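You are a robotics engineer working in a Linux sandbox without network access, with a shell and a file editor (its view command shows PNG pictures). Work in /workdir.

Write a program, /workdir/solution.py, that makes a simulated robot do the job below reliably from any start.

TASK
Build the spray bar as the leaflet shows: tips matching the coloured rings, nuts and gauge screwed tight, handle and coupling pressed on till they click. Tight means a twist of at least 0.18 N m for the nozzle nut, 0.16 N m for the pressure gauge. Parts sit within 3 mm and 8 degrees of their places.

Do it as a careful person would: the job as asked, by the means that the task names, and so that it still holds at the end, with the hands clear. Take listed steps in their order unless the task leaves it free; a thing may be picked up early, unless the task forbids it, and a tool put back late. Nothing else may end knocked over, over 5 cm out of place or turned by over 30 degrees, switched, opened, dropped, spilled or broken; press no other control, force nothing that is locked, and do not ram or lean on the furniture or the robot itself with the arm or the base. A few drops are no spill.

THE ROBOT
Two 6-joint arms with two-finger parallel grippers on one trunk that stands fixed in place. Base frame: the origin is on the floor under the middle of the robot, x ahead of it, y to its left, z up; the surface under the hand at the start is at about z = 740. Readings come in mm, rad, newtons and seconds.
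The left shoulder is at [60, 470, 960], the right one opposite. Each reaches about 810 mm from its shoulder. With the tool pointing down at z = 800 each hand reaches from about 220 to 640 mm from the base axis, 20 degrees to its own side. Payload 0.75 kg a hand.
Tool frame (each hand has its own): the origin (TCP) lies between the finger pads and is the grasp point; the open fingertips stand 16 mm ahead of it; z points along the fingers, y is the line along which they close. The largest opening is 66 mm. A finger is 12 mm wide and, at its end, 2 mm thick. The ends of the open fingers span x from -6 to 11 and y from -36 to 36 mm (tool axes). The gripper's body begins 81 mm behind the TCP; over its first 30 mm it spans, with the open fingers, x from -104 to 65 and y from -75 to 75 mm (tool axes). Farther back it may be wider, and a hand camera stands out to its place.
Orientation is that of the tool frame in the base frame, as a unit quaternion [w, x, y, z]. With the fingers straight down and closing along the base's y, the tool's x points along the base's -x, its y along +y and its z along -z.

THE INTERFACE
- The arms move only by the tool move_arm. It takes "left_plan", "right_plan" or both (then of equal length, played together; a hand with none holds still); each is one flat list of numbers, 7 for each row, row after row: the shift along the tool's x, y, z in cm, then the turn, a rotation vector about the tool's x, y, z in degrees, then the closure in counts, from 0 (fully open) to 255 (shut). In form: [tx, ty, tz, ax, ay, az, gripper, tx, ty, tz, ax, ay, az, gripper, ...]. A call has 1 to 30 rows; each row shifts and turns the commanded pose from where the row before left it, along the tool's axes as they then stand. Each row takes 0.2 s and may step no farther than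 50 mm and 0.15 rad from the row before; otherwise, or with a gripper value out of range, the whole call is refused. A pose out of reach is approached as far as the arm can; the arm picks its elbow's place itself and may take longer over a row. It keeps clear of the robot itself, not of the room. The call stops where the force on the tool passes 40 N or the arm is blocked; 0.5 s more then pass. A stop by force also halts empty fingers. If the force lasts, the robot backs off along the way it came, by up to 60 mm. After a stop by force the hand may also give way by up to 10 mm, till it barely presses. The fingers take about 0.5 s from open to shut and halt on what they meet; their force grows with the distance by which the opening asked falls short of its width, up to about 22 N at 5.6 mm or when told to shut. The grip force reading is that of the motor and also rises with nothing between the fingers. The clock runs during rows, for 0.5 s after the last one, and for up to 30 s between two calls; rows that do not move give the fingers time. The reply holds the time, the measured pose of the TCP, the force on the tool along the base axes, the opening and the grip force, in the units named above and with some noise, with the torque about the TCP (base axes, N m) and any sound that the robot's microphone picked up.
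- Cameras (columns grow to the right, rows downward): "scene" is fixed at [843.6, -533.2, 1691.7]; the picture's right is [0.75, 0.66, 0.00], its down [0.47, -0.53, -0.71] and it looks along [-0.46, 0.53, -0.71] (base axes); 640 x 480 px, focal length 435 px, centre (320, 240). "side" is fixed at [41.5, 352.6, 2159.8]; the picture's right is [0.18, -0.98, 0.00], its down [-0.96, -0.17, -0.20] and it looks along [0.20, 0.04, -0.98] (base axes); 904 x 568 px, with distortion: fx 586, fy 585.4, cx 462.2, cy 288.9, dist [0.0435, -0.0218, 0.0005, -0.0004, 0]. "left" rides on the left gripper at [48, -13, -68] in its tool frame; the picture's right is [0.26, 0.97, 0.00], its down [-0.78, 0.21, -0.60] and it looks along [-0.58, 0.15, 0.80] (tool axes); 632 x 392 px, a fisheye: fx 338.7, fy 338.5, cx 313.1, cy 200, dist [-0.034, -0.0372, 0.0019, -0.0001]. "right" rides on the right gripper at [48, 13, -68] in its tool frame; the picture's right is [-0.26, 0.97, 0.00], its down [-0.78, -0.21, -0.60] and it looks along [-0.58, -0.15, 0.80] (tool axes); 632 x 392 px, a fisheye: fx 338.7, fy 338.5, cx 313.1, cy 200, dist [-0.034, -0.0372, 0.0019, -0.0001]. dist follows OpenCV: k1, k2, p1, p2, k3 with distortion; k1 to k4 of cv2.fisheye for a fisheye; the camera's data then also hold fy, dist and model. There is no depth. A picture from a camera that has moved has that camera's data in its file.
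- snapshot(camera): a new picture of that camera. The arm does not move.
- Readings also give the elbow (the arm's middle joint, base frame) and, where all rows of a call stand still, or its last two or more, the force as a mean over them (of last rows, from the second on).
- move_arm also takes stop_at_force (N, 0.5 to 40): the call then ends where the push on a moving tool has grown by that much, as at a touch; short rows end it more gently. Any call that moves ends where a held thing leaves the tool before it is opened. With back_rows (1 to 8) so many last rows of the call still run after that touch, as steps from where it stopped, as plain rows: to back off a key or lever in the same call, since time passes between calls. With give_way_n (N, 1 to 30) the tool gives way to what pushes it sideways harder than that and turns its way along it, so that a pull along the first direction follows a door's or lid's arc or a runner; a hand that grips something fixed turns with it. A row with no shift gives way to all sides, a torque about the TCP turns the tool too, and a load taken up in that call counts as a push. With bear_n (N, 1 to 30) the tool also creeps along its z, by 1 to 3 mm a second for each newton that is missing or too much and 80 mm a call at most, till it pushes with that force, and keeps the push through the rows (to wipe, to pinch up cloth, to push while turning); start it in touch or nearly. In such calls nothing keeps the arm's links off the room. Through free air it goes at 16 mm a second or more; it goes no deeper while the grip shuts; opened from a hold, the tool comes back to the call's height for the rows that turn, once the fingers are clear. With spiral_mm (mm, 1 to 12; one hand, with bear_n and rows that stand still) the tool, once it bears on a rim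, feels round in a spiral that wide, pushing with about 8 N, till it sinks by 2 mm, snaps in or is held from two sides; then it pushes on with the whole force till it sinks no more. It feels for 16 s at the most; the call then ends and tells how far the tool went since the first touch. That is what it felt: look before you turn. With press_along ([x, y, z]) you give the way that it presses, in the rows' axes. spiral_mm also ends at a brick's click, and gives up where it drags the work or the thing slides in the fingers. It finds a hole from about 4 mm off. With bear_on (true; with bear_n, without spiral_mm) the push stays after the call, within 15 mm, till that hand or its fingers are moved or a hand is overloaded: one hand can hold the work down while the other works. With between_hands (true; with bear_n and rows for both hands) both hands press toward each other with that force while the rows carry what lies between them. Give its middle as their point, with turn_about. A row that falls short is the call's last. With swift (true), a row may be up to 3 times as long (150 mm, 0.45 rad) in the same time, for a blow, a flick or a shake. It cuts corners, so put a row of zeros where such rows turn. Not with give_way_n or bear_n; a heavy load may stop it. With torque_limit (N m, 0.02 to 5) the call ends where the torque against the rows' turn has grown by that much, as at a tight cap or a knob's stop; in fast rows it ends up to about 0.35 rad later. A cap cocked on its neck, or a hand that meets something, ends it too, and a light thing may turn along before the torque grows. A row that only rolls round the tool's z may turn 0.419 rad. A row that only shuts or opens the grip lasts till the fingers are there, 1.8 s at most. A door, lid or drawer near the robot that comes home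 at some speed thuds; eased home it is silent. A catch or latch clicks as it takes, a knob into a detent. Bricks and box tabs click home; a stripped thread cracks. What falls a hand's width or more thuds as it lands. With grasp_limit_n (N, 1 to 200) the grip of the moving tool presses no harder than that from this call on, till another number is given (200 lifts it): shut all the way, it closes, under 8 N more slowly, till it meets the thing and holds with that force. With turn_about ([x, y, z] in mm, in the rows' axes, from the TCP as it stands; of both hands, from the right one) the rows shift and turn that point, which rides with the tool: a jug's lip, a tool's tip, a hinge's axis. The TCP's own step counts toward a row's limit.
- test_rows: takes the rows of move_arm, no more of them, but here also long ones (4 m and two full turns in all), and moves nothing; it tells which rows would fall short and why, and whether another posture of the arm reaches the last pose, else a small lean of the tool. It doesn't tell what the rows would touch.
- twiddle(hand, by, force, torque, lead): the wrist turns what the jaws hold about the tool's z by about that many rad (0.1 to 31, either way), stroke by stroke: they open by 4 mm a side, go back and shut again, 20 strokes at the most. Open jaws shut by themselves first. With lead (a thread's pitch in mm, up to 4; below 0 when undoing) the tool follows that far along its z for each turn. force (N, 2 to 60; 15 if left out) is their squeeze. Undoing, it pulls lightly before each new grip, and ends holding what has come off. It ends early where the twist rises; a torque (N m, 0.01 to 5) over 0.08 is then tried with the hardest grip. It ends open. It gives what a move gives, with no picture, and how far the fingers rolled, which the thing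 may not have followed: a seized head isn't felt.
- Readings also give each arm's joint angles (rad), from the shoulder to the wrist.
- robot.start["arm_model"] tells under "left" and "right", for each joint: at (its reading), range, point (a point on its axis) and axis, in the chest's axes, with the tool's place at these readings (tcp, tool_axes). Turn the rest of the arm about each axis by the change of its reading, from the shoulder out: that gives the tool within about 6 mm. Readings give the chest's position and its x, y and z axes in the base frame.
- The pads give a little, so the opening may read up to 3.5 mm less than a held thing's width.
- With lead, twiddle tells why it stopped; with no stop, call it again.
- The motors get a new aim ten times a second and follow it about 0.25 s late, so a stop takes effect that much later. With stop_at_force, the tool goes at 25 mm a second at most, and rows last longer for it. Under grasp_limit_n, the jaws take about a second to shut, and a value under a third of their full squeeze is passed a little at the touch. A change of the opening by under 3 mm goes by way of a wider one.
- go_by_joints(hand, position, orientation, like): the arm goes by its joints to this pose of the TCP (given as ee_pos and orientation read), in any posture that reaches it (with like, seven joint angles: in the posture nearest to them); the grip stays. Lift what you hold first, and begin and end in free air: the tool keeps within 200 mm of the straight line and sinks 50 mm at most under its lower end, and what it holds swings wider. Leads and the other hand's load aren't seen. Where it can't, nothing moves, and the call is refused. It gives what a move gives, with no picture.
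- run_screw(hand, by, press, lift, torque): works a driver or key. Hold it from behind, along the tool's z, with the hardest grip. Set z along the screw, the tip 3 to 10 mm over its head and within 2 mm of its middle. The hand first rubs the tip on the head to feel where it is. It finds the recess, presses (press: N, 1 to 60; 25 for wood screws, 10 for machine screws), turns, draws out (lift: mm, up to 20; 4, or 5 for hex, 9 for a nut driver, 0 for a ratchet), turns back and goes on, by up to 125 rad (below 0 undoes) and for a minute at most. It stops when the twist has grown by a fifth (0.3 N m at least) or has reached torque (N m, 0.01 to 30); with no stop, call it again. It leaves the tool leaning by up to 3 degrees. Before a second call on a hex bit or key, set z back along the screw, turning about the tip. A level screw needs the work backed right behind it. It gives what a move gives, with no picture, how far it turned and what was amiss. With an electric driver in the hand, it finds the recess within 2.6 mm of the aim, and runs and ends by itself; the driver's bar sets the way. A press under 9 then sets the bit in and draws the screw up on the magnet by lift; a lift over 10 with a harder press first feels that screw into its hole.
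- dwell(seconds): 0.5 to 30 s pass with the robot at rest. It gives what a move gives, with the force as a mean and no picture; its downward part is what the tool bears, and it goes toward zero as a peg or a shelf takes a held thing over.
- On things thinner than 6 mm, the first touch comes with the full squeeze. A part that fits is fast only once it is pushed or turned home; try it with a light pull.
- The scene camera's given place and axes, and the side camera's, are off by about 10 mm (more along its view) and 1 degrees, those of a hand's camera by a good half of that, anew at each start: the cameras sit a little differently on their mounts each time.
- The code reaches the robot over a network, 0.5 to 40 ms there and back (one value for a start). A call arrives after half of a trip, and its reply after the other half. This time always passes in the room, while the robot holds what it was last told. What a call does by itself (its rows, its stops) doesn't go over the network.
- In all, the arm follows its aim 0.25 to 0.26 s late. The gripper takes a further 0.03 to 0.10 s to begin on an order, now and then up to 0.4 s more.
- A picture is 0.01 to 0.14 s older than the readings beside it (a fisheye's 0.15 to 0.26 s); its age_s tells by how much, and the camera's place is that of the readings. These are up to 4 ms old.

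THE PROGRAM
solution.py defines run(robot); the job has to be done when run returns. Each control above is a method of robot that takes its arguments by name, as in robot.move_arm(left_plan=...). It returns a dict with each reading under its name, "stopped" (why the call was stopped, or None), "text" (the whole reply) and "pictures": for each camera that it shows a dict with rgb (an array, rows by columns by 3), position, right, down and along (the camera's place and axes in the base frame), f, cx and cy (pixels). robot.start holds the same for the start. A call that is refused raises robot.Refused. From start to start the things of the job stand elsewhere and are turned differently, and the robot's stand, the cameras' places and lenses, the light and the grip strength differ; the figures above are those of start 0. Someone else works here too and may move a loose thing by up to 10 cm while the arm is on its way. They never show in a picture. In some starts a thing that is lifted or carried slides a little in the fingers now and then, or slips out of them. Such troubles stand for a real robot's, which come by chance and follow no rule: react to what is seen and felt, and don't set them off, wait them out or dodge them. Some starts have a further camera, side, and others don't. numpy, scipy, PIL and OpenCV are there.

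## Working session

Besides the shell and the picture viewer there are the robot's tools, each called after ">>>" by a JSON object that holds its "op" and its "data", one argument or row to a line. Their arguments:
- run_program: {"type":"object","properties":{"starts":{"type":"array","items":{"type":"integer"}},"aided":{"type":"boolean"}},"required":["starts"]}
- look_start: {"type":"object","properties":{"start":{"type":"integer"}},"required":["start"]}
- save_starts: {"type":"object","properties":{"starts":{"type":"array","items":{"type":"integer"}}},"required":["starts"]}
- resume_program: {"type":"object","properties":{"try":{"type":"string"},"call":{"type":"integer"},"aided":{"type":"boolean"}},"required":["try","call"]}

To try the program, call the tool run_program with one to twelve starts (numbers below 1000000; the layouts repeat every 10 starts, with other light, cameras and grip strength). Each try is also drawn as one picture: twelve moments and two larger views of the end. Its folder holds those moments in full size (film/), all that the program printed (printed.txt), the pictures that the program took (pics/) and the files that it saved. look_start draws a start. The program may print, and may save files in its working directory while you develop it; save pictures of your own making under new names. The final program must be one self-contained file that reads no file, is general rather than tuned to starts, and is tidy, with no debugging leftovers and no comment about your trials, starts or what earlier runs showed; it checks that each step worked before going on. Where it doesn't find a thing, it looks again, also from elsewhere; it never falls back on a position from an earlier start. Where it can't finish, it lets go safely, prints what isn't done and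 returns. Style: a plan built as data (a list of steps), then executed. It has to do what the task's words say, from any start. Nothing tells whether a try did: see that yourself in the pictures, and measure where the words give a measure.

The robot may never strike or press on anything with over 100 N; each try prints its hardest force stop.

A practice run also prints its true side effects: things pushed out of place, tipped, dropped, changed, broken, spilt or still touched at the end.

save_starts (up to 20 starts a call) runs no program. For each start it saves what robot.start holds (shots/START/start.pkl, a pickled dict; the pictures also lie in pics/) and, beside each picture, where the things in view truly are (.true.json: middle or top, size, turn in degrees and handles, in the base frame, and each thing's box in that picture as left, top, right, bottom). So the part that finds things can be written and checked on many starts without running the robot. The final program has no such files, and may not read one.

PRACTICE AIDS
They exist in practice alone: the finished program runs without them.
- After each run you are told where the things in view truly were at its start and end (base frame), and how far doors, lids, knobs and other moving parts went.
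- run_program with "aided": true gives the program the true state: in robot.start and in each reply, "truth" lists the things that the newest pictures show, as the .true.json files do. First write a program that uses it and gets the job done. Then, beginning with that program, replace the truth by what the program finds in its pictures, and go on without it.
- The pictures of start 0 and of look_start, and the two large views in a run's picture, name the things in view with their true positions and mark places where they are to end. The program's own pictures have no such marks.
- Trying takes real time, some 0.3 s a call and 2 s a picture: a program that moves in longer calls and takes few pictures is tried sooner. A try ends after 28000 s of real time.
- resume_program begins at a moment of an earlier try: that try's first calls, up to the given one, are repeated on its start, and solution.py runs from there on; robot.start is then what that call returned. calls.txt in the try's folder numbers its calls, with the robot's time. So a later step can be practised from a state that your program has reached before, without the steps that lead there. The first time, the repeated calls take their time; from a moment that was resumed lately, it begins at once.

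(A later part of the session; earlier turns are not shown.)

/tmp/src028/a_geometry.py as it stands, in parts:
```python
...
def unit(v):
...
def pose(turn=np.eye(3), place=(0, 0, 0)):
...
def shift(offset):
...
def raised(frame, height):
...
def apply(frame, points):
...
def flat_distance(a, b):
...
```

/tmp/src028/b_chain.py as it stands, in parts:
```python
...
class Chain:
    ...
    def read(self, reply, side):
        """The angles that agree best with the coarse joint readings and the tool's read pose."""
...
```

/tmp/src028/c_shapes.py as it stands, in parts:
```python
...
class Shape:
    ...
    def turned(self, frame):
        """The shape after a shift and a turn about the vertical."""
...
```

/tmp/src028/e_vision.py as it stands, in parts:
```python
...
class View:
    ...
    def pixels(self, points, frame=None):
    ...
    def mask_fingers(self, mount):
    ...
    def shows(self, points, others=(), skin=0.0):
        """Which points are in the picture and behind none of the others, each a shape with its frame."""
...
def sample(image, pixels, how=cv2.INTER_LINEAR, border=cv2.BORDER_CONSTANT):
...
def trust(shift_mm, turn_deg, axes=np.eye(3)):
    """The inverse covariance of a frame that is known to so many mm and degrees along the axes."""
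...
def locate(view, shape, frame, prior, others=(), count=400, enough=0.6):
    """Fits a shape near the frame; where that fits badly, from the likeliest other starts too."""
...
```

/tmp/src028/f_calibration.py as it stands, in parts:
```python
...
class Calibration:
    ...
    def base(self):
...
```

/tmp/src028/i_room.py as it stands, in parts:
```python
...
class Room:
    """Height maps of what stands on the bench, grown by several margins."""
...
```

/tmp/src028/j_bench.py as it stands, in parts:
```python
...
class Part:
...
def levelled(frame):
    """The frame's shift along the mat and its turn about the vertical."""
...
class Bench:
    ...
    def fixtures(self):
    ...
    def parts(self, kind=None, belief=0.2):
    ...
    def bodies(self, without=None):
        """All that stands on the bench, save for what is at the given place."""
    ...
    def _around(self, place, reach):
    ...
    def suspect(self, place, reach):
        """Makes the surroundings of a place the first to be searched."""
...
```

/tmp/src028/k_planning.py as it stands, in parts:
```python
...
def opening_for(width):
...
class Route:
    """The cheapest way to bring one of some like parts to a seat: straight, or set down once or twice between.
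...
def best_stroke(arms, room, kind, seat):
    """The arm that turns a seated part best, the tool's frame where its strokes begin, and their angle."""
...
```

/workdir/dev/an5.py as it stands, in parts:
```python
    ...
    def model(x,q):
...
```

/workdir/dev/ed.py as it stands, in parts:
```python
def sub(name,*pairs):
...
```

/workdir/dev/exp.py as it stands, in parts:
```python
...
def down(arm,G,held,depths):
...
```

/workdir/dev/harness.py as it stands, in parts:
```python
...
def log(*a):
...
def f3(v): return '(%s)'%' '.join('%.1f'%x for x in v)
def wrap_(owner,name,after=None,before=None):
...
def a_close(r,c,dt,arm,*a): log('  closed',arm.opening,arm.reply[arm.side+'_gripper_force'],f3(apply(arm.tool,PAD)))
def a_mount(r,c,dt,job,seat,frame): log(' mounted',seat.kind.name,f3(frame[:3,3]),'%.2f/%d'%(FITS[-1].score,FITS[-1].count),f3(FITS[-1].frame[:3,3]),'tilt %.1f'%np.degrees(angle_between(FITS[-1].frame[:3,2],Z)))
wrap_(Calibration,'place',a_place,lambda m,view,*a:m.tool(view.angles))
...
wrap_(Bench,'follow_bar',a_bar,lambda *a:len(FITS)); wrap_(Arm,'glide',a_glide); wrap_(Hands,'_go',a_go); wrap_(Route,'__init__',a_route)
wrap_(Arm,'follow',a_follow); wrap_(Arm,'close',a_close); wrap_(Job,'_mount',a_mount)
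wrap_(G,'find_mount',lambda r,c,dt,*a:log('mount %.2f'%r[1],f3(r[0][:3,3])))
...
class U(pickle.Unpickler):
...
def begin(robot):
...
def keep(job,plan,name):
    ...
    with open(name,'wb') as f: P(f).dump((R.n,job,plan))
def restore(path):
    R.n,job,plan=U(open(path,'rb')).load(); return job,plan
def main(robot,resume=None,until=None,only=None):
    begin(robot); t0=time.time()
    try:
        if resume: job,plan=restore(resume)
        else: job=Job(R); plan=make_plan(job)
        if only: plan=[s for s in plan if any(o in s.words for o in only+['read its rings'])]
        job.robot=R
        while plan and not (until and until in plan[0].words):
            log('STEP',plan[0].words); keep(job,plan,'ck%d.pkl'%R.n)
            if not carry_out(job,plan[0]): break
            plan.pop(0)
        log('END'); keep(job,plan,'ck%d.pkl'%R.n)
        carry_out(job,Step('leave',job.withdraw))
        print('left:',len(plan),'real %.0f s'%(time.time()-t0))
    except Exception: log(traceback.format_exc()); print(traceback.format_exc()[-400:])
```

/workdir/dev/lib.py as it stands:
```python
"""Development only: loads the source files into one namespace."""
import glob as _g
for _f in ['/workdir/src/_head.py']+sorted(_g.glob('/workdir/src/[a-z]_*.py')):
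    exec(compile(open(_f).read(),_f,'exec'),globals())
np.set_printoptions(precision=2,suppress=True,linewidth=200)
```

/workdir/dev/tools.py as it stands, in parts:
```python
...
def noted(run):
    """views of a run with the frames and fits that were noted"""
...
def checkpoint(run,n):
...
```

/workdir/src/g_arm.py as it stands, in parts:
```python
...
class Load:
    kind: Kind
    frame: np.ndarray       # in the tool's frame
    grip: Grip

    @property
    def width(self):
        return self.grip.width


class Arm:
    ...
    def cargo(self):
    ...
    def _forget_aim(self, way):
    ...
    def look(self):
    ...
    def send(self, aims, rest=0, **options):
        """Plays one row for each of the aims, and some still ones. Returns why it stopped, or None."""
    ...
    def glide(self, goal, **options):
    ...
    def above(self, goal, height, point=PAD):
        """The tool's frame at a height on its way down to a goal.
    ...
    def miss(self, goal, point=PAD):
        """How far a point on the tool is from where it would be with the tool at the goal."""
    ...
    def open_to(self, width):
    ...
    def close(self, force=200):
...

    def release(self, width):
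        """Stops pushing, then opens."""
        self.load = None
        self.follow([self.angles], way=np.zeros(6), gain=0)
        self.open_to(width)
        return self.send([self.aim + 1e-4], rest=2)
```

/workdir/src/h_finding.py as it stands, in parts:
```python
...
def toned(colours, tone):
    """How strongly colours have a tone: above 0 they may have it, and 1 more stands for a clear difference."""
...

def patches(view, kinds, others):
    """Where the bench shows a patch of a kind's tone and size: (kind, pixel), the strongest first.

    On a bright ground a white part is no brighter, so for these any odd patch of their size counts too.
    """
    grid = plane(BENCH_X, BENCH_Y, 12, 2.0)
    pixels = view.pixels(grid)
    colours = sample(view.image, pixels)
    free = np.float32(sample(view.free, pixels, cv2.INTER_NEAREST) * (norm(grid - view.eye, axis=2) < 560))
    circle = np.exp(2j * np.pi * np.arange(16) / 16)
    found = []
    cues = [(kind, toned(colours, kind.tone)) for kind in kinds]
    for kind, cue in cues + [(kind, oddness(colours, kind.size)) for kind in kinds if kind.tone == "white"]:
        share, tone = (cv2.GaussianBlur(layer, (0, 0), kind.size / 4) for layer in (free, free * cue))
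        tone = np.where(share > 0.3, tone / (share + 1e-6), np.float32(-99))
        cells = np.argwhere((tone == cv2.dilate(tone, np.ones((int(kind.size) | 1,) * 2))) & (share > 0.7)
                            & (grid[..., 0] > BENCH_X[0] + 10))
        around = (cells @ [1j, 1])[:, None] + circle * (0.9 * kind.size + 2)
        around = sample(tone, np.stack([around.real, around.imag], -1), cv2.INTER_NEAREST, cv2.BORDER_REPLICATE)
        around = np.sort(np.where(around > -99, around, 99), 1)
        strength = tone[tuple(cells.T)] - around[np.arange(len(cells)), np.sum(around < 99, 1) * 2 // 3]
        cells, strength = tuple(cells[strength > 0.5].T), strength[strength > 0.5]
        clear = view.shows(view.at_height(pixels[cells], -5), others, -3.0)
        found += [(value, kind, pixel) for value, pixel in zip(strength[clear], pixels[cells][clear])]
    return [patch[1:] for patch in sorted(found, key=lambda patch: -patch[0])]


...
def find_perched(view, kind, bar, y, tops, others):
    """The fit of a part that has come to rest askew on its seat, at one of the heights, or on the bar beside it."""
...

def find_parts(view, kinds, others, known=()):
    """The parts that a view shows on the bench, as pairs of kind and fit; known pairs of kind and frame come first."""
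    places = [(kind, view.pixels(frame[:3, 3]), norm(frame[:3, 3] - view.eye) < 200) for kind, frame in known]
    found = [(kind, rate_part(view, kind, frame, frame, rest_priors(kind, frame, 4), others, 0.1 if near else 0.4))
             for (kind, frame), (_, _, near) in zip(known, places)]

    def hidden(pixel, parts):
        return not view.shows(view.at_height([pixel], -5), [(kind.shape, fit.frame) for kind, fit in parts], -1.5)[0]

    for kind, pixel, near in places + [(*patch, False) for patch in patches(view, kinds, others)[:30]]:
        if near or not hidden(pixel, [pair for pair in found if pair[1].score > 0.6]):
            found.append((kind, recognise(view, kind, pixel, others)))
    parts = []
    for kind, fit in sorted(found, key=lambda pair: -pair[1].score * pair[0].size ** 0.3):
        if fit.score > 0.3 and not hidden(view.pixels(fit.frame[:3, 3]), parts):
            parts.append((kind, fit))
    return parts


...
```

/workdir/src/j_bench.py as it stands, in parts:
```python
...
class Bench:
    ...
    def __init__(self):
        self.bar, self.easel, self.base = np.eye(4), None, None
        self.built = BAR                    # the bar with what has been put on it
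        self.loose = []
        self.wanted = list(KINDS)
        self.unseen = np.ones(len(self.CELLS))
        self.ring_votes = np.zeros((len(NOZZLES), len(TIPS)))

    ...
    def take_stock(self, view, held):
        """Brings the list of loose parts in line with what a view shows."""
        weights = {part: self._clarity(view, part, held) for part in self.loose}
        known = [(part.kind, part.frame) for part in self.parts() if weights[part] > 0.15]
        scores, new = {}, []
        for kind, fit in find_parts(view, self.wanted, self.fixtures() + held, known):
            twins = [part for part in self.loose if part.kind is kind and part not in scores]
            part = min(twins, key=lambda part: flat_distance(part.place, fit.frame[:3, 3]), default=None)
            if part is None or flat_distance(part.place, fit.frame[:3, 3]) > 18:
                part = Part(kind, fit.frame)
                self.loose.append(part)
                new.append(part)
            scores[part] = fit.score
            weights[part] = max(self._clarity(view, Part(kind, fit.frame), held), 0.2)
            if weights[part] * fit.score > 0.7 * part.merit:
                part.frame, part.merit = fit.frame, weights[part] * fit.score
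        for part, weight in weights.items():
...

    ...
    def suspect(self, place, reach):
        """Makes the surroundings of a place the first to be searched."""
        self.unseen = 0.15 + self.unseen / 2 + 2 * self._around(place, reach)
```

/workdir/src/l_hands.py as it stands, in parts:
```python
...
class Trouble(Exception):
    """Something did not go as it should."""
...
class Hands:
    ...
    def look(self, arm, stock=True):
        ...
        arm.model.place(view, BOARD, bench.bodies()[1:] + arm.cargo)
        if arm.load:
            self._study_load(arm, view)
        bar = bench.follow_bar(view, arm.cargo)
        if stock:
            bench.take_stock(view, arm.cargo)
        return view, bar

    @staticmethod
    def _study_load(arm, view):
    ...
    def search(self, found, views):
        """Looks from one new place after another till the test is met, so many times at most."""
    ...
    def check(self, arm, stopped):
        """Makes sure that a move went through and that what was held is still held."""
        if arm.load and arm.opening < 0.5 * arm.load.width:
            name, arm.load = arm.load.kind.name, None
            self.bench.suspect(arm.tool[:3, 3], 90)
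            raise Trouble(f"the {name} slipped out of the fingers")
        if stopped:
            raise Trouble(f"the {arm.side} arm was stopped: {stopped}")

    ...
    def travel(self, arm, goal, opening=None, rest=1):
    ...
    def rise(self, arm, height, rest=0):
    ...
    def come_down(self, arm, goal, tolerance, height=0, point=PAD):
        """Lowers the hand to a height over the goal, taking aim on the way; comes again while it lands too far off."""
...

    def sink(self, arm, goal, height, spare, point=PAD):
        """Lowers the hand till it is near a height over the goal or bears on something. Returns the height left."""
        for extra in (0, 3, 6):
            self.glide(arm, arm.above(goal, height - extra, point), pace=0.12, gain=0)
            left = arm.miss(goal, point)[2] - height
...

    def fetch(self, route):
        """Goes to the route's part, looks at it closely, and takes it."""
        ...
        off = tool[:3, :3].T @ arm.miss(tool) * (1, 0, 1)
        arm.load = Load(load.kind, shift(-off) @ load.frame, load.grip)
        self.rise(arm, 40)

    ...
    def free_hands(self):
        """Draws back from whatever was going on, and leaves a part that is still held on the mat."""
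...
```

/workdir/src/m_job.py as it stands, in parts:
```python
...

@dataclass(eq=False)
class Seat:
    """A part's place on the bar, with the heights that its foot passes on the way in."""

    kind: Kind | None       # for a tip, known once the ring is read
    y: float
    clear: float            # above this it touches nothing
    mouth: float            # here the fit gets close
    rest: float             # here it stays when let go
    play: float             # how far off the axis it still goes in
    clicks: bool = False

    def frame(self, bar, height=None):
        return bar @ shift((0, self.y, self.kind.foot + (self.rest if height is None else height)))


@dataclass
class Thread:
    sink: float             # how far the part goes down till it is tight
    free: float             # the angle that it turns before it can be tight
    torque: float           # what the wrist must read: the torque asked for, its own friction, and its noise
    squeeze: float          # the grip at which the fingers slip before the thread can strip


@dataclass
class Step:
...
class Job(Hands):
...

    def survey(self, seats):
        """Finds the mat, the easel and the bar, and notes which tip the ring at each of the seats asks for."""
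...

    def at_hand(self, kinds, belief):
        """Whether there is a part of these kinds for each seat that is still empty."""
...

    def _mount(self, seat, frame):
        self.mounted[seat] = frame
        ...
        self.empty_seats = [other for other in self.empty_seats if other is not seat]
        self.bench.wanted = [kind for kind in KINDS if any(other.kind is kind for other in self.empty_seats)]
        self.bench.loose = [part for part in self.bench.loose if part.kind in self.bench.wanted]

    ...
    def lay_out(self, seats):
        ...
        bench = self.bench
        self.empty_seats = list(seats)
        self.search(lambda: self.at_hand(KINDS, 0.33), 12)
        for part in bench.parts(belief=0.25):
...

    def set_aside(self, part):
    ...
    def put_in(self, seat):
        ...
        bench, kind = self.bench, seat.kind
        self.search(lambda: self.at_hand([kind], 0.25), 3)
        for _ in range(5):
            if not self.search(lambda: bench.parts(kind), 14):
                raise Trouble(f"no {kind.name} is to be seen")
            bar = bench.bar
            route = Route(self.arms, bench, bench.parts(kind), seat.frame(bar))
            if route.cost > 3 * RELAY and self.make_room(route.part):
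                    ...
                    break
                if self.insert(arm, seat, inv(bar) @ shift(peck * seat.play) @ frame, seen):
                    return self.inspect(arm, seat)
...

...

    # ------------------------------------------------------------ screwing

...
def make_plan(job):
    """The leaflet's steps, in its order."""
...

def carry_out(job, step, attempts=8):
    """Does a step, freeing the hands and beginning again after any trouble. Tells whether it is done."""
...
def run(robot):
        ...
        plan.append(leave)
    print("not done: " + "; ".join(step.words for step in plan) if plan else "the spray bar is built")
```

```bash
cd /workdir/dev; cat > u26.py <<'E'
from tools import *
import harness,re,collections; harness.log=lambda *a:None
def tinge(view,kind,frame,others):
    points=apply(frame,kind.shape.points); points=points[view.shows(points,others+[(kind.shape,frame)],.5)]
    if len(points)<10: return np.nan,len(points)
    return np.mean(toned(sample(view.image,view.pixels(points[None])),kind.tone)>(.4 if kind.tone!='white' else 1.2)),len(points)
res=collections.defaultdict(list)
for run in sys.argv[1:]:
    T=open('/workdir/runs/%s/trace.txt'%run).read().splitlines(); V={v.n:v for v in noted(run)}
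    step=None
    for i,l in enumerate(T):
        n=int(l[1:].split()[0]) if l.startswith('[') else 0
        if 'STEP' in l:
            step=l; job,plan=checkpoint(run,n); seat=plan[0].arguments[0] if plan[0].arguments else None
            if not('put' in l or 'press' in l): step=None
        if not step or ' look ' not in l: continue
        v=V[n]; arm=next(a for a in job.arms if a.side==v.h); v.mask_fingers(arm.model.mount)
        bar=v.items[0][1]; pos='mounted' in T[i+1]; hover=any(' load ' in x for x in T[i-3:i]) and norm(v.items[1][1][:2,3]-seat.frame(bar)[:2,3])<15
        if not(pos or hover): continue
        job.bench.bar=bar; others=job.bench.fixtures()+(v.items[1:2] if hover else []); F=seat.frame(bar)
        fit=locate(v,seat.kind.shape,F,trust((.8,.8,2),(3,3,3)),others); name=seat.kind.name.split()[-1]
        res[name,pos].append((fit.score,*tinge(v,seat.kind,fit.frame,others),run[-2:],n))
        if seat.kind is NUT:
            tip=[s for s in job.mounted if s.y==seat.y][-1]; o=[(BAR,bar)]+(v.items[1:2] if hover else [(NUT.shape,F)])
            res['tip under nut',pos].append((0,*tinge(v,tip.kind,bar@job.mounted[tip],o),run[-2:],n))
for k in sorted(res):
    r=res[k]; a=np.array([x[:3] for x in r],float); q=lambda c:np.nanquantile(a[:,c],[0,.05,.5,.95,1]).round(2)
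    print(k,len(r),'score',q(0),'tinge',q(1),'nan',np.isnan(a[:,1]).sum())
    if k[1] or 'under' in k[0]: print('    low',[(round(x[1],2),)+x[2:] for x in sorted([x for x in r if x[1]==x[1]],key=lambda x:x[1])[:5]])
E
ls -d ../runs/02[2-8]* ; time python u26.py 032_start47 032_start61 028_start64 $(cd ../runs; ls -d *start43 *start40 *start46 *start52 *start45 *start48 | grep "^02[2-8]") | sed 's/np.float64//g'
```

```text
../runs/022_start0
../runs/023_start42
../runs/023_start43
../runs/024_start40
../runs/024_start46
../runs/025_start41
../runs/025_start44
../runs/026_start52
../runs/026_start54
../runs/027_start45
../runs/027_start48
../runs/028_start51
../runs/028_start64
('coupling', False) 8 score [0.33 0.34 0.42 0.48 0.49] tinge [0.03 0.04 0.08 0.11 0.12] nan 0
('coupling', True) 8 score [0.6  0.6  0.62 0.67 0.68] tinge [0.57 0.61 0.79 0.84 0.84] nan 0
    low [((0.57), 355, '47', 699), ((0.69), 368, '45', 684), ((0.76), 366, '64', 787), ((0.78), 366, '43', 750), ((0.8), 361, '52', 839)]
('gauge', False) 8 score [0.   0.   0.24 0.64 0.68] tinge [0.3  0.35 0.67 1.   1.  ] nan 1
('gauge', True) 8 score [0.6  0.6  0.65 0.72 0.74] tinge [0.59 0.64 0.85 0.97 0.98] nan 0
    low [((0.59), 423, '52', 753), ((0.74), 428, '64', 695), ((0.8), 427, '48', 665), ((0.82), 413, '45', 598), ((0.89), 425, '47', 611)]
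('handle', False) 10 score [0.27 0.29 0.39 0.53 0.58] tinge [0.4  0.47 0.68 0.84 0.9 ] nan 0
('handle', True) 8 score [0.54 0.55 0.58 0.69 0.69] tinge [0.87 0.88 0.97 0.99 0.99] nan 0
    low [((0.87), 306, '43', 785), ((0.89), 308, '40', 711), ((0.89), 320, '46', 683), ((0.95), 304, '52', 887), ((0.98), 309, '47', 741)]
('nut', False) 116 score [0.   0.15 0.26 0.35 0.45] tinge [0.03 0.07 0.29 0.7  0.97] nan 4
('nut', True) 45 score [0.59 0.6  0.68 0.77 0.77] tinge [0.   0.15 0.88 0.96 0.99] nan 0
    low [((0.0), 213, '46', 397), ((0.04), 216, '47', 414), ((0.1), 209, '46', 444), ((0.35), 110, '61', 706), ((0.41), 113, '48', 487)]
('strainer', False) 57 score [0.   0.18 0.36 0.67 0.97] tinge [0.   0.02 0.16 0.9  1.  ] nan 4
('strainer', True) 45 score [0.56 0.6  0.69 0.78 0.81] tinge [0.61 0.65 0.94 1.   1.  ] nan 0
    low [((0.61), 85, '64', 108), ((0.61), 85, '64', 130), ((0.64), 84, '52', 76), ((0.66), 85, '64', 149), ((0.74), 85, '47', 109)]
('tip', False) 46 score [0.32 0.41 0.54 0.68 0.94] tinge [0.   0.05 0.1  0.47 0.52] nan 0
('tip', True) 45 score [0.47 0.49 0.72 0.81 0.92] tinge [0.67 0.86 1.   1.   1.  ] nan 0
    low [((0.67), 33, '64', 213), ((0.84), 106, '43', 230), ((0.84), 109, '47', 228), ((0.94), 68, '61', 287), ((0.94), 105, '46', 235)]
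('tip under nut', False) 116 score [0. 0. 0. 0. 0.] tinge [0.   0.59 0.95 1.   1.  ] nan 10
    low [((0.0), 108, '47', 275), ((0.0), 108, '47', 282), ((0.49), 97, '48', 596), ((0.5), 10, '46', 291), ((0.5), 12, '46', 502)]
('tip under nut', True) 45 score [0. 0. 0. 0. 0.] tinge [0.   0.51 1.   1.   1.  ] nan 0
    low [((0.0), 41, '47', 290), ((0.44), 39, '61', 806), ((0.46), 41, '48', 605), ((0.72), 46, '47', 414), ((0.74), 42, '47', 563)]
real	0m17.181s
user	0m14.347s
sys	0m2.746s
```

```bash
cd /workdir/dev; cp -r ../src /tmp/src032; python - <<'E'
from ed import sub
sub('h','''def patches(view, kinds, others):
    """Where the bench shows a patch of a kind's tone and size: (kind, pixel), the strongest first.

    On a bright ground a white part is no brighter, so for these any odd patch of their size counts too.
    """''','''def tinge(view, kind, frame, others):
    """The share of a part's visible surface that has its tone; 1 if too little of it shows to tell."""
    points = apply(frame, kind.shape.points)
    points = points[view.shows(points, others + [(kind.shape, frame)], 0.5)]
    return np.mean(toned(sample(view.image, view.pixels(points[None])), kind.tone) > 0.4) if len(points) > 20 else 1.0


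def patches(view, kinds, others, elusive=None):
    """Where the bench shows a patch of a kind's tone and size: (kind, pixel), the strongest first.

    For the elusive kind any odd patch of its size counts: on a bright ground a white part is no brighter.
    """''',
'''for kind in kinds if kind.tone == "white"]:''','''for kind in kinds if kind is elusive]:''',
'''def find_parts(view, kinds, others, known=()):''','''def find_parts(view, kinds, others, known=(), elusive=None):''',
'''patches(view, kinds, others)[:30]]''','''patches(view, kinds, others, elusive)[:30]]''')
sub('j','''        self.wanted = list(KINDS)
        self.unseen = np.ones(len(self.CELLS))
''','''        self.wanted, self.elusive = list(KINDS), None
        self.unseen, self.hunch = np.ones(len(self.CELLS)), 0.0
''','''self.fixtures() + held, known):''','''self.fixtures() + held, known, self.elusive):''',
'''        self.unseen = 0.15 + self.unseen / 2 + 2 * self._around(place, reach)
''','''        self.hunch = self._around(place, reach)
        self.unseen = 0.15 + self.unseen / 2 + 2 * self.hunch

    def look_harder(self, kind):
        """Begins the search anew, with an eye for anything odd that may be a part of this kind."""
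        self.elusive = kind
        self.unseen = 0.4 + self.hunch + np.zeros(len(self.CELLS))
''')
sub('g','''    grip: Grip

''','''    grip: Grip
    felt_at: np.ndarray | None = None   # where the fingers last had it

''','''    def release(self, width):''','''    def feel_in(self):
        """Bears down lightly and feels round in a small spiral till the load sinks."""
        self.send([self.aim], rest=2, bear_n=5, spiral_mm=4, press_along=(-self.tool[2, :3]).tolist())
        self._forget_aim(np.zeros(6))

    def release(self, width):''')
sub('l','''        if arm.load and arm.opening < 0.5 * arm.load.width:
            name, arm.load = arm.load.kind.name, None
            self.bench.suspect(arm.tool[:3, 3], 90)
            raise Trouble(f"the {name} slipped out of the fingers")
''','''        if arm.load:
            load, place = arm.load, arm.tool[:3, 3]
            if arm.opening < 0.5 * load.width:
                arm.load = None
                self.bench.suspect((place + load.felt_at) / 2, 80 + flat_distance(place, load.felt_at) / 3)
                raise Trouble(f"the {load.kind.name} slipped out of the fingers")
            load.felt_at = place
''','''shift(-off) @ load.frame, load.grip)''','''shift(-off) @ load.frame, load.grip, tool[:3, 3])''',
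'''    def sink(self, arm, goal, height, spare, point=PAD):
        """Lowers the hand till it is near a height over the goal or bears on something. Returns the height left."""
        for extra in (0, 3, 6):
''','''    def sink(self, arm, goal, height, spare, point=PAD, extras=(0, 3, 6)):
        """Lowers the hand till it is near a height over the goal or bears on something. Returns the height left."""
        for extra in extras:
''')
sub('m',('''@dataclass
class Step:''','''    def survey('''),'''@dataclass(eq=False)
class Step:
    words: str
    action: Callable
    arguments: tuple = ()
    attempts: int = 8       # that are left
    done: bool = False


class Job(Hands):
    PECKS = np.array([(0, 0, 0), (0, 0, 0), (1, 0, 0), (-1, 0, 0), (0, 1, 0), (0, -1, 0)])
    LOOMING = 1.7           # a part in the fingers seems so much nearer to the camera than it is

    def __init__(self, robot):
        super().__init__(robot)
        self.seats = []
        self.mounted = {}       # seat: the part's frame on the bar
        self.doubted = set()    # the seats under which something may have been pulled out
        self.muddled = False    # whether the latest attempt ended in trouble

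    @property
    def empty_seats(self):
        return [seat for seat in self.seats if seat not in self.mounted]

''',
('''    def _mount(self, seat, frame):''','''        self.bench.wanted = '''),'''    def under(self, seat):
        """The filled seats below one, from the top down."""
        return [other for other in reversed(self.mounted) if other.y == seat.y]

    def _mount(self, seat, frame):
        """Books a part's frame on the bar or, with None, that its seat is empty."""
        self.mounted = {seat: frame for seat, frame in {**self.mounted, seat: frame}.items() if frame is not None}
        self.bench.built = sum([seat.kind.shape.turned(frame) for seat, frame in self.mounted.items()], BAR)
        self.bench.elusive = None
''',
'''        self.empty_seats = list(seats)
''','''        self.seats = seats
''',
('''        self.search(lambda: self.at_hand([kind], 0.25), 3)
''','''            bar = bench.bar
'''),'''        if seat in self.doubted:
            self.review(seat)
        self.search(lambda: self.at_hand([kind], 0.25), 3)
        for _ in range(5):
            if not self.search(lambda: bench.parts(kind), 6):
                bench.look_harder(kind)
                if not self.search(lambda: bench.parts(kind), 14):
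                    raise Trouble(f"no {kind.name} is to be seen")
''',
('''                if self.insert(arm, seat, inv(bar)''','''    # ------------------------------------------------------------ screwing'''),
'''                self.check_tip(seat, arm.last_view, seen, arm.cargo)
                if self.insert(arm, seat, inv(bar) @ shift(peck * seat.play) @ frame, seen) or self.stuck(arm, seat):
                    self.check(arm, arm.release(opening_for(arm.load.width)))
                    if self.sits(arm, seat, arm.tool):
                        return
                    raise Trouble(f"the {kind.name} does not sit in its place")
            else:
                self.doubted |= {seat} if kind is NUT else set()
                raise Trouble(f"the {kind.name} does not find its way in")
        raise Trouble(f"the {kind.name} does not get to its place")

    def insert(self, arm, seat, posture, bar):
        """Lowers the load into its seat. Tells whether it went in rather than standing on the rim."""
        load = arm.load
        centre = (self.mounted[self.under(seat)[0]][:3, 3] - Y * seat.y) if seat.kind in TIPS else 0
        sight = unit(arm.cargo[0][1][:3, 3] - arm.last_view.eye)
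        place = apply(bar, posture[:3, 3] + (centre - self.LOOMING * sight) * (1, 1, 0))
        tool = pose(levelled(bar)[:3, :3] @ posture[:3, :3], place) @ inv(load.frame)
        foot, depth = apply(load.frame, -Z * seat.kind.foot), seat.mouth - 2 - seat.rest
        entry, push = raised(tool, depth), -3 if seat.clicks else -5
        arm.heard = ""
        self.come_down(arm, entry, seat.play + 0.4, 5.5, foot)
        if seat.kind is not NUT:
            self.sink(arm, entry, push, 2, foot)
        elif self.sink(arm, entry, push, 2, foot, extras=(0,)) > 2.3:
            self.check(arm, arm.feel_in())      # rather than lift it off again, which may draw the tip out
        if arm.miss(entry, foot)[2] - push > 2.8:
            return False
        if seat.clicks:
            for push in (3, 9, 14, 19, 24):
                if "snap" not in arm.heard:
                    self.glide(arm, arm.above(entry, -depth - push, foot), pace=0.15, gain=0)
            return "snap" in arm.heard
        if depth > 8:
            self.sink(arm, entry, 1.5 - depth, 3, foot)
        return True

    def stuck(self, arm, seat):
        """Lifts the load off its seat. Tells whether it has taken hold there after all and does not come up."""
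        start = arm.tool
        self.rise(arm, 20)
        if arm.miss(start)[2] < 7:
            return True
        self.rise(arm, seat.clear - seat.mouth + 5)
        return False

    def sits(self, arm, seat, tool, score=0.35):
        """Looks from above the tool's frame whether the part sits in its seat, twice if need be, and books that."""
        bench, kind = self.bench, seat.kind
        for up, back in ((45, 0), (55, 35)):
            self.glide(arm, raised(tool, up) @ shift(-Z * back), pace=0.4, rest=2)
            view, bar = self.look(arm, stock=bool(back))
            frame, others = seat.frame(bar), bench.fixtures()
            fit = locate(view, kind.shape, frame, trust((0.8, 0.8, 2), (3, 3, 3)), others)
            askew = find_perched(view, kind, bar, seat.y, {seat.mouth, seat.clear}, others)
            lies = abs(askew.frame[2, 2]) < 0.6 and askew.score > max(fit.score, 0.5)
            pale = kind in TIPS and tinge(view, kind, fit.frame, others) < 0.5
            off = gap(fit.frame, frame)
            if fit.score > score and abs(off[2]) < 5.5 and norm(off[3:5]) < 0.2 and not lies and not pale:
                self.check_tip(seat, view, bar, [(kind.shape, frame)], Part(kind, fit.frame, 0.7))
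                self._mount(seat, seat.frame(np.eye(4)) @ shift(bar[:3, :3].T @ off[:3] * (0.7, 0.7, 0)))
                return True
        if askew.score > 0.45 and tinge(view, kind, askew.frame, others) > 0.5 * (kind in TIPS):
            bench.loose.append(Part(kind, askew.frame, 0.7))
        bench.suspect(frame[:3, 3], 70)
        return False

    def check_tip(self, seat, view, bar, nut, *loose):
        """Makes sure that the tip still shows under a nut; if not, a nut that is on already counts as loose."""
        if seat.kind is NUT:
            tip = self.under(seat)[0]
            if tinge(view, tip.kind, bar @ self.mounted[tip], [(BAR, bar)] + nut) < 0.15:
                self.doubted.add(seat)
                self.bench.loose += loose
                raise Trouble(f"the {tip.kind.name} does not show in its nozzle")

    def review(self, seat):
        """Clears a seat and looks which of the parts under it are still there, from the top down."""
        bench, below = self.bench, self.under(seat)
        for part in bench.parts(seat.kind):
            if part.place[2] > BAR_TOP:
                self.set_aside(part)
        for other in below:
            frame = other.frame(bench.bar)
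            arm, tool, _ = best_stroke(self.arms, Room(bench.bodies(), frame[:3, 3]), NUT, frame)
            if arm:
                self.travel(arm, raised(tool, 45), 50)
                self._mount(other, None)
                if self.sits(arm, other, tool, 0.48):
                    break
        self.doubted.remove(seat)
        if self.under(seat) != below:
            raise Trouble("the nozzle must be filled again")

''',
('''def carry_out(job, step, attempts=8):''','''    print("not done: "'''),
'''def attempt(job, step):
    """Tries a step once, after freeing the hands if the attempt before ended in trouble."""
    step.attempts -= 1
    try:
        if job.muddled:
            job.free_hands()
        step.action(*step.arguments)
        step.done, job.muddled = True, False
    except (Trouble, job.robot.Refused, ValueError, cv2.error) as trouble:
        print(f"{step.words}: {trouble}")
        step.done, job.muddled = False, True


def open_steps(job, plan):
    """The steps that are not done yet, or whose part has come out again."""
    return [step for step in plan if not step.done or step.action == job.put_in and step.arguments[0] in job.empty_seats]


def carry_out(job, plan):
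    """Works on the first open step till none is left or one has failed too often. Returns the open steps."""
    while (steps := open_steps(job, plan)) and steps[0].attempts:
        attempt(job, steps[0])
    return steps


def run(robot):
    job = Job(robot)
    left = carry_out(job, make_plan(job)) + carry_out(job, [Step("take the hands away", job.withdraw)])
''','''step.words for step in plan) if plan else''','''step.words for step in left) if left else''')
s=open('harness.py').read()
old=s[s.index("        while plan and not (until"):s.index("        print('left:'")]
s=s.replace(old,'''        job.robot=R; last=None
        for a in job.arms: a.robot=R
        while (steps:=open_steps(job,plan)) and steps[0].attempts and not (until and until in steps[0].words):
            if steps[0] is not last: log('STEP',steps[0].words); keep(job,plan,'ck%d.pkl'%R.n)
            last=steps[0]; attempt(job,steps[0])
        log('END'); keep(job,plan,'ck%d.pkl'%R.n); plan=steps
        carry_out(job,[Step('leave',job.withdraw)])
''').replace("def a_mount(r,c,dt,job,seat,frame): log(' mounted',seat.kind.name,f3(frame[:3,3]),","def a_mount(r,c,dt,job,seat,frame): log(' mounted',seat.kind.name,frame is not None and f3(frame[:3,3]),")
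s=s.replace("wrap_(Arm,'follow',a_follow);","wrap_(Arm,'feel_in',lambda r,c,dt,arm:log('  FEEL',f3(arm.miss(c)),arm.reply['stopped']),lambda arm:arm.tool); wrap_(Arm,'follow',a_follow);")
s=s.replace('''def restore(path):
    R.n,job,plan=U(open(path,'rb')).load(); return job,plan''','''def upgrade(job,plan):
    d=job.__dict__
    if 'empty_seats' in d:
        job.seats=list(job.mounted)+d.pop('empty_seats'); job.doubted=set(); job.muddled=False; job.bench.elusive=None; job.bench.hunch=0.
        done=[Step('redo %s %d'%(s.kind.name,s.y),job.put_in,(s,),8,True) for s in job.mounted]
        plan[:0]=done
    return job,plan
def restore(path):
    R.n,job,plan=U(open(path,'rb')).load(); return upgrade(job,plan)''')
open('harness.py','w').write(s)
E
python -c "import harness"; sed -n '/def put_in/,/def insert/p' ../src/m_job.py; cat ed.py; grep -n "def checkpoint" -A4 tools.py
```

```text
    def put_in(self, seat):
        """Brings a part to the seat, by way of the mat if it must change hands or be stood up, and puts it in."""
        bench, kind = self.bench, seat.kind
        if seat in self.doubted:
            self.review(seat)
        self.search(lambda: self.at_hand([kind], 0.25), 3)
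        for _ in range(5):
            if not self.search(lambda: bench.parts(kind), 6):
                bench.look_harder(kind)
                if not self.search(lambda: bench.parts(kind), 14):
                    raise Trouble(f"no {kind.name} is to be seen")
            bar = bench.bar
            route = Route(self.arms, bench, bench.parts(kind), seat.frame(bar))
            if route.cost > 3 * RELAY and self.make_room(route.part):
                continue
            if np.isinf(route.cost):
                route.part.belief *= 0.6
                bench.suspect(route.part.place, 60)
                raise Trouble(f"the {kind.name} is out of reach")
            self.fetch(route)
            arm, height = route.arm, seat.clear - seat.rest + 18
            for peck in self.PECKS:
                goal, frame, seen = self.hover_with_load(arm, route.goals, route.seat[:3, 3], height)
                if not goal.seat:
                    self.set_down(arm, frame)
                    break
                self.check_tip(seat, arm.last_view, seen, arm.cargo)
                if self.insert(arm, seat, inv(bar) @ shift(peck * seat.play) @ frame, seen) or self.stuck(arm, seat):
                    self.check(arm, arm.release(opening_for(arm.load.width)))
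                    if self.sits(arm, seat, arm.tool):
                        return
                    raise Trouble(f"the {kind.name} does not sit in its place")
            else:
                self.doubted |= {seat} if kind is NUT else set()
                raise Trouble(f"the {kind.name} does not find its way in")
        raise Trouble(f"the {kind.name} does not get to its place")

    def insert(self, arm, seat, posture, bar):
def sub(name,*pairs):
    import glob
    p,=glob.glob('/workdir/src/'+name+'_*.py'); s=open(p).read()
    for a,b in zip(pairs[::2],pairs[1::2]):
        if isinstance(a,tuple):
            i=s.index(a[0]); j=s.index(a[1],i) if a[1] else len(s); s=s[:i]+b+s[j:]
        else:
            assert s.count(a)==1,(s.count(a),a); s=s.replace(a,b)
    open(p,'w').write(s)
112:def checkpoint(run,n):
113-    import harness,glob,io
114-    ns=sorted(int(f.split('ck')[-1][:-4]) for f in glob.glob('/workdir/runs/%s/ck*.pkl'%run)); k=max(x for x in ns if x<=n)
115-    return harness.U(open('/workdir/runs/%s/ck%d.pkl'%(run,k),'rb')).load()[1:]
116-def view_at(run,n,V=None):
```

```bash
cd /workdir/dev; cat > x6.py <<'E'
from harness import *
import harness
log=lambda *a:harness.log(*a)
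def go(job,plan):
    last=None
    while (steps:=open_steps(job,plan)) and steps[0].attempts:
        if steps[0] is not last: log('STEP',steps[0].words)
        last=steps[0]; attempt(job,steps[0])
    log('RES left',[s.words for s in steps])
def take_out(job,seat):
    frame=job.bench.bar@job.mounted[seat]; keep_=dict(job.mounted); job._mount(seat,None)
    part=Part(seat.kind,frame,.8); job.bench.loose.append(part); job.set_aside(part); return keep_
def tips(job,plan):
    for n,both in ((4,False),(1,True)):
        sub=[s for s in plan if s.words.endswith('nozzle %d'%n)]; go(job,sub[:2])
        st,tip=sub[0].arguments[0],sub[1].arguments[0]
        k=take_out(job,tip)
        if both: take_out(job,st)
        for s,f in k.items(): job._mount(s,f)
        if both:
            orig=Job.check_tip; job.check_tip=lambda seat,view,bar,nut,*loose: orig(job,seat,view,bar,nut,*loose) if loose else None
        go(job,sub)
    for n in (3,5):
        go(job,[s for s in plan if s.words.endswith('nozzle %d'%n)][:3])
def gauges(job,plan):
    step=next(s for s in plan if 'put the gauge' in s.words); seat=step.arguments[0]; bench=job.bench
    for place in ((30,-340,130),(-70,-300,110),(90,-250,110),(-60,-380,150)):
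        if seat in job.mounted:
            frame=bench.bar@job.mounted[seat]; job._mount(seat,None); bench.loose.append(Part(GAUGE,frame,.8))
        try:
            job.search(lambda:bench.parts(GAUGE),10)
            route=Route(job.arms,bench,bench.parts(GAUGE),seat.frame(bench.bar)); job.fetch(route); arm=route.arm
            job.travel(arm,pose(arm.tool[:3,:3],place)); arm.open_to(66); arm.send([arm.aim],rest=4); arm.close(); job.check(arm,None)
        except Trouble: job.muddled=True
        step.attempts=8; step.done=False; go(job,[step])
def run(robot):
    R=begin(robot); job=Job(R); plan=make_plan(job); go(job,plan[:1]); job.seats=plan[1].arguments[0]
    try: (gauges if job.bench.base[0,3]>-495 and 'side' in 'side' and len(job.bench.parts(GAUGE))>=0 and PICK(job) else tips)(job,plan)
    except Exception: log(traceback.format_exc())
def PICK(job): return True
E
sed -i "s/(gauges if .* else tips)/(gauges if job.bench.base[0,3]<-495 else tips)/" x6.py; cat > ../solution.py <<'E'
import sys; sys.path.insert(0,'/workdir/dev')
from x6 import run
E
python -c "import x6"
```

```text
(no output)
```

>>> {"op": "run_program", "data": {
  "starts": [47,61],
  "aided": true
}}

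```text
start 47: the program ran to its end; ended at 946 s after 565 calls; force stops 0; side effects: none; picture: runs/035_start47/film.png
truly, at the start (base frame, mm): nozzle strainer middle [573.0, 202.0, 764.0], turned -61.0 degrees; red spray tip middle [583.0, -98.0, 759.0], turned 125.0 degrees; nozzle strainer middle [306.0, 298.0, 764.0], turned -95.0 degrees; yellow spray tip middle [331.0, 129.0, 759.0], turned 151.0 degrees; nozzle strainer middle [284.0, 241.0, 764.0], turned -170.0 degrees; blue spray tip middle [554.0, -238.0, 759.0], turned -99.0 degrees; nozzle strainer middle [335.0, -63.0, 764.0], turned 0.0 degrees; yellow spray tip middle [312.0, -461.0, 759.0], turned -176.0 degrees; nozzle strainer middle [357.0, 193.0, 764.0], turned 18.0 degrees; red spray tip middle [370.0, -443.0, 759.0], turned 56.0 degrees; nozzle nut middle [418.0, 358.0, 760.0], turned 63.0 degrees; nozzle nut middle [386.0, 302.0, 760.0], turned -53.0 degrees; nozzle nut middle [550.0, 285.0, 760.0], turned -148.0 degrees; nozzle nut middle [275.0, 169.0, 760.0], turned -76.0 degrees; nozzle nut middle [744.0, 251.0, 752.0], turned 70.0 degrees; pressure gauge middle [621.0, -399.0, 763.0], turned -178.0 degrees
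truly, at the end (base frame, mm): nozzle strainer middle [468.0, -15.0, 818.0], turned -139.0 degrees; red spray tip middle [469.0, 54.0, 840.0], turned 147.0 degrees; nozzle strainer middle [468.0, -86.0, 818.0], turned 23.0 degrees; yellow spray tip middle [331.0, 129.0, 759.0], turned 151.0 degrees; nozzle strainer middle [468.0, 54.0, 818.0], turned -41.0 degrees; blue spray tip middle [468.0, -86.0, 840.0], turned -101.0 degrees; nozzle strainer middle [466.0, -225.0, 818.0], turned -33.0 degrees; yellow spray tip middle [469.0, -15.0, 840.0], turned 82.0 degrees; nozzle strainer middle [357.0, 193.0, 764.0], turned 18.0 degrees; red spray tip middle [466.0, -225.0, 840.0], turned 83.0 degrees; nozzle nut middle [468.0, -85.0, 833.0], turned 165.0 degrees; nozzle nut middle [469.0, 55.0, 833.0], turned 78.0 degrees; nozzle nut middle [466.0, -225.0, 829.0], turned -148.0 degrees; nozzle nut middle [469.0, -15.0, 829.0], turned 93.0 degrees; nozzle nut middle [744.0, 251.0, 752.0], turned 70.0 degrees; pressure gauge middle [621.0, -399.0, 763.0], turned -178.0 degrees
put a nut on nozzle 4: the yellow tip does not show in its nozzle
put a nut on nozzle 4: the nozzle must be filled again
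put a nut on nozzle 1: the red tip does not show in its nozzle
put a nut on nozzle 1: the nozzle must be filled again
put a nut on nozzle 3: the nut is not as it was seen before

start 61: the program ran to its end; ended at 291 s after 185 calls; force stops 0; side effects: none; picture: runs/035_start61/film.png
truly, at the start (base frame, mm): nozzle strainer middle [398.0, 362.0, 764.0], turned 109.0 degrees; red spray tip middle [616.0, 7.0, 759.0], turned 15.0 degrees; nozzle strainer middle [399.0, 459.0, 756.0], turned 32.0 degrees; yellow spray tip middle [353.0, -351.0, 759.0], turned -123.0 degrees; nozzle strainer middle [438.0, 7.0, 764.0], turned 101.0 degrees; blue spray tip middle [318.0, -190.0, 759.0], turned -80.0 degrees; nozzle strainer middle [342.0, 270.0, 764.0], turned -167.0 degrees; yellow spray tip middle [423.0, -35.0, 759.0], turned -20.0 degrees; nozzle strainer middle [596.0, 213.0, 764.0], turned -70.0 degrees; red spray tip middle [392.0, -97.0, 759.0], turned -23.0 degrees; nozzle nut middle [675.0, 179.0, 752.0], turned 45.0 degrees; nozzle nut middle [432.0, 302.0, 760.0], turned -144.0 degrees; nozzle nut middle [357.0, 95.0, 760.0], turned -19.0 degrees; nozzle nut middle [695.0, 256.0, 752.0], turned 89.0 degrees; nozzle nut middle [523.0, 378.0, 760.0], turned -177.0 degrees; pressure gauge middle [589.0, -481.0, 771.0], turned 81.0 degrees
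truly, at the end (base frame, mm): nozzle strainer middle [398.0, 362.0, 764.0], turned 109.0 degrees; red spray tip middle [616.0, 7.0, 759.0], turned 15.0 degrees; nozzle strainer middle [399.0, 459.0, 756.0], turned 32.0 degrees; yellow spray tip middle [353.0, -351.0, 759.0], turned -123.0 degrees; nozzle strainer middle [438.0, 7.0, 764.0], turned 101.0 degrees; blue spray tip middle [318.0, -190.0, 759.0], turned -80.0 degrees; nozzle strainer middle [342.0, 270.0, 764.0], turned -167.0 degrees; yellow spray tip middle [423.0, -35.0, 759.0], turned -20.0 degrees; nozzle strainer middle [596.0, 213.0, 764.0], turned -70.0 degrees; red spray tip middle [392.0, -97.0, 759.0], turned -23.0 degrees; nozzle nut middle [675.0, 179.0, 752.0], turned 45.0 degrees; nozzle nut middle [432.0, 302.0, 760.0], turned -144.0 degrees; nozzle nut middle [357.0, 95.0, 760.0], turned -19.0 degrees; nozzle nut middle [695.0, 256.0, 752.0], turned 89.0 degrees; nozzle nut middle [523.0, 378.0, 760.0], turned -176.0 degrees; pressure gauge middle [507.0, -300.0, 829.0], turned -89.0 degrees
```

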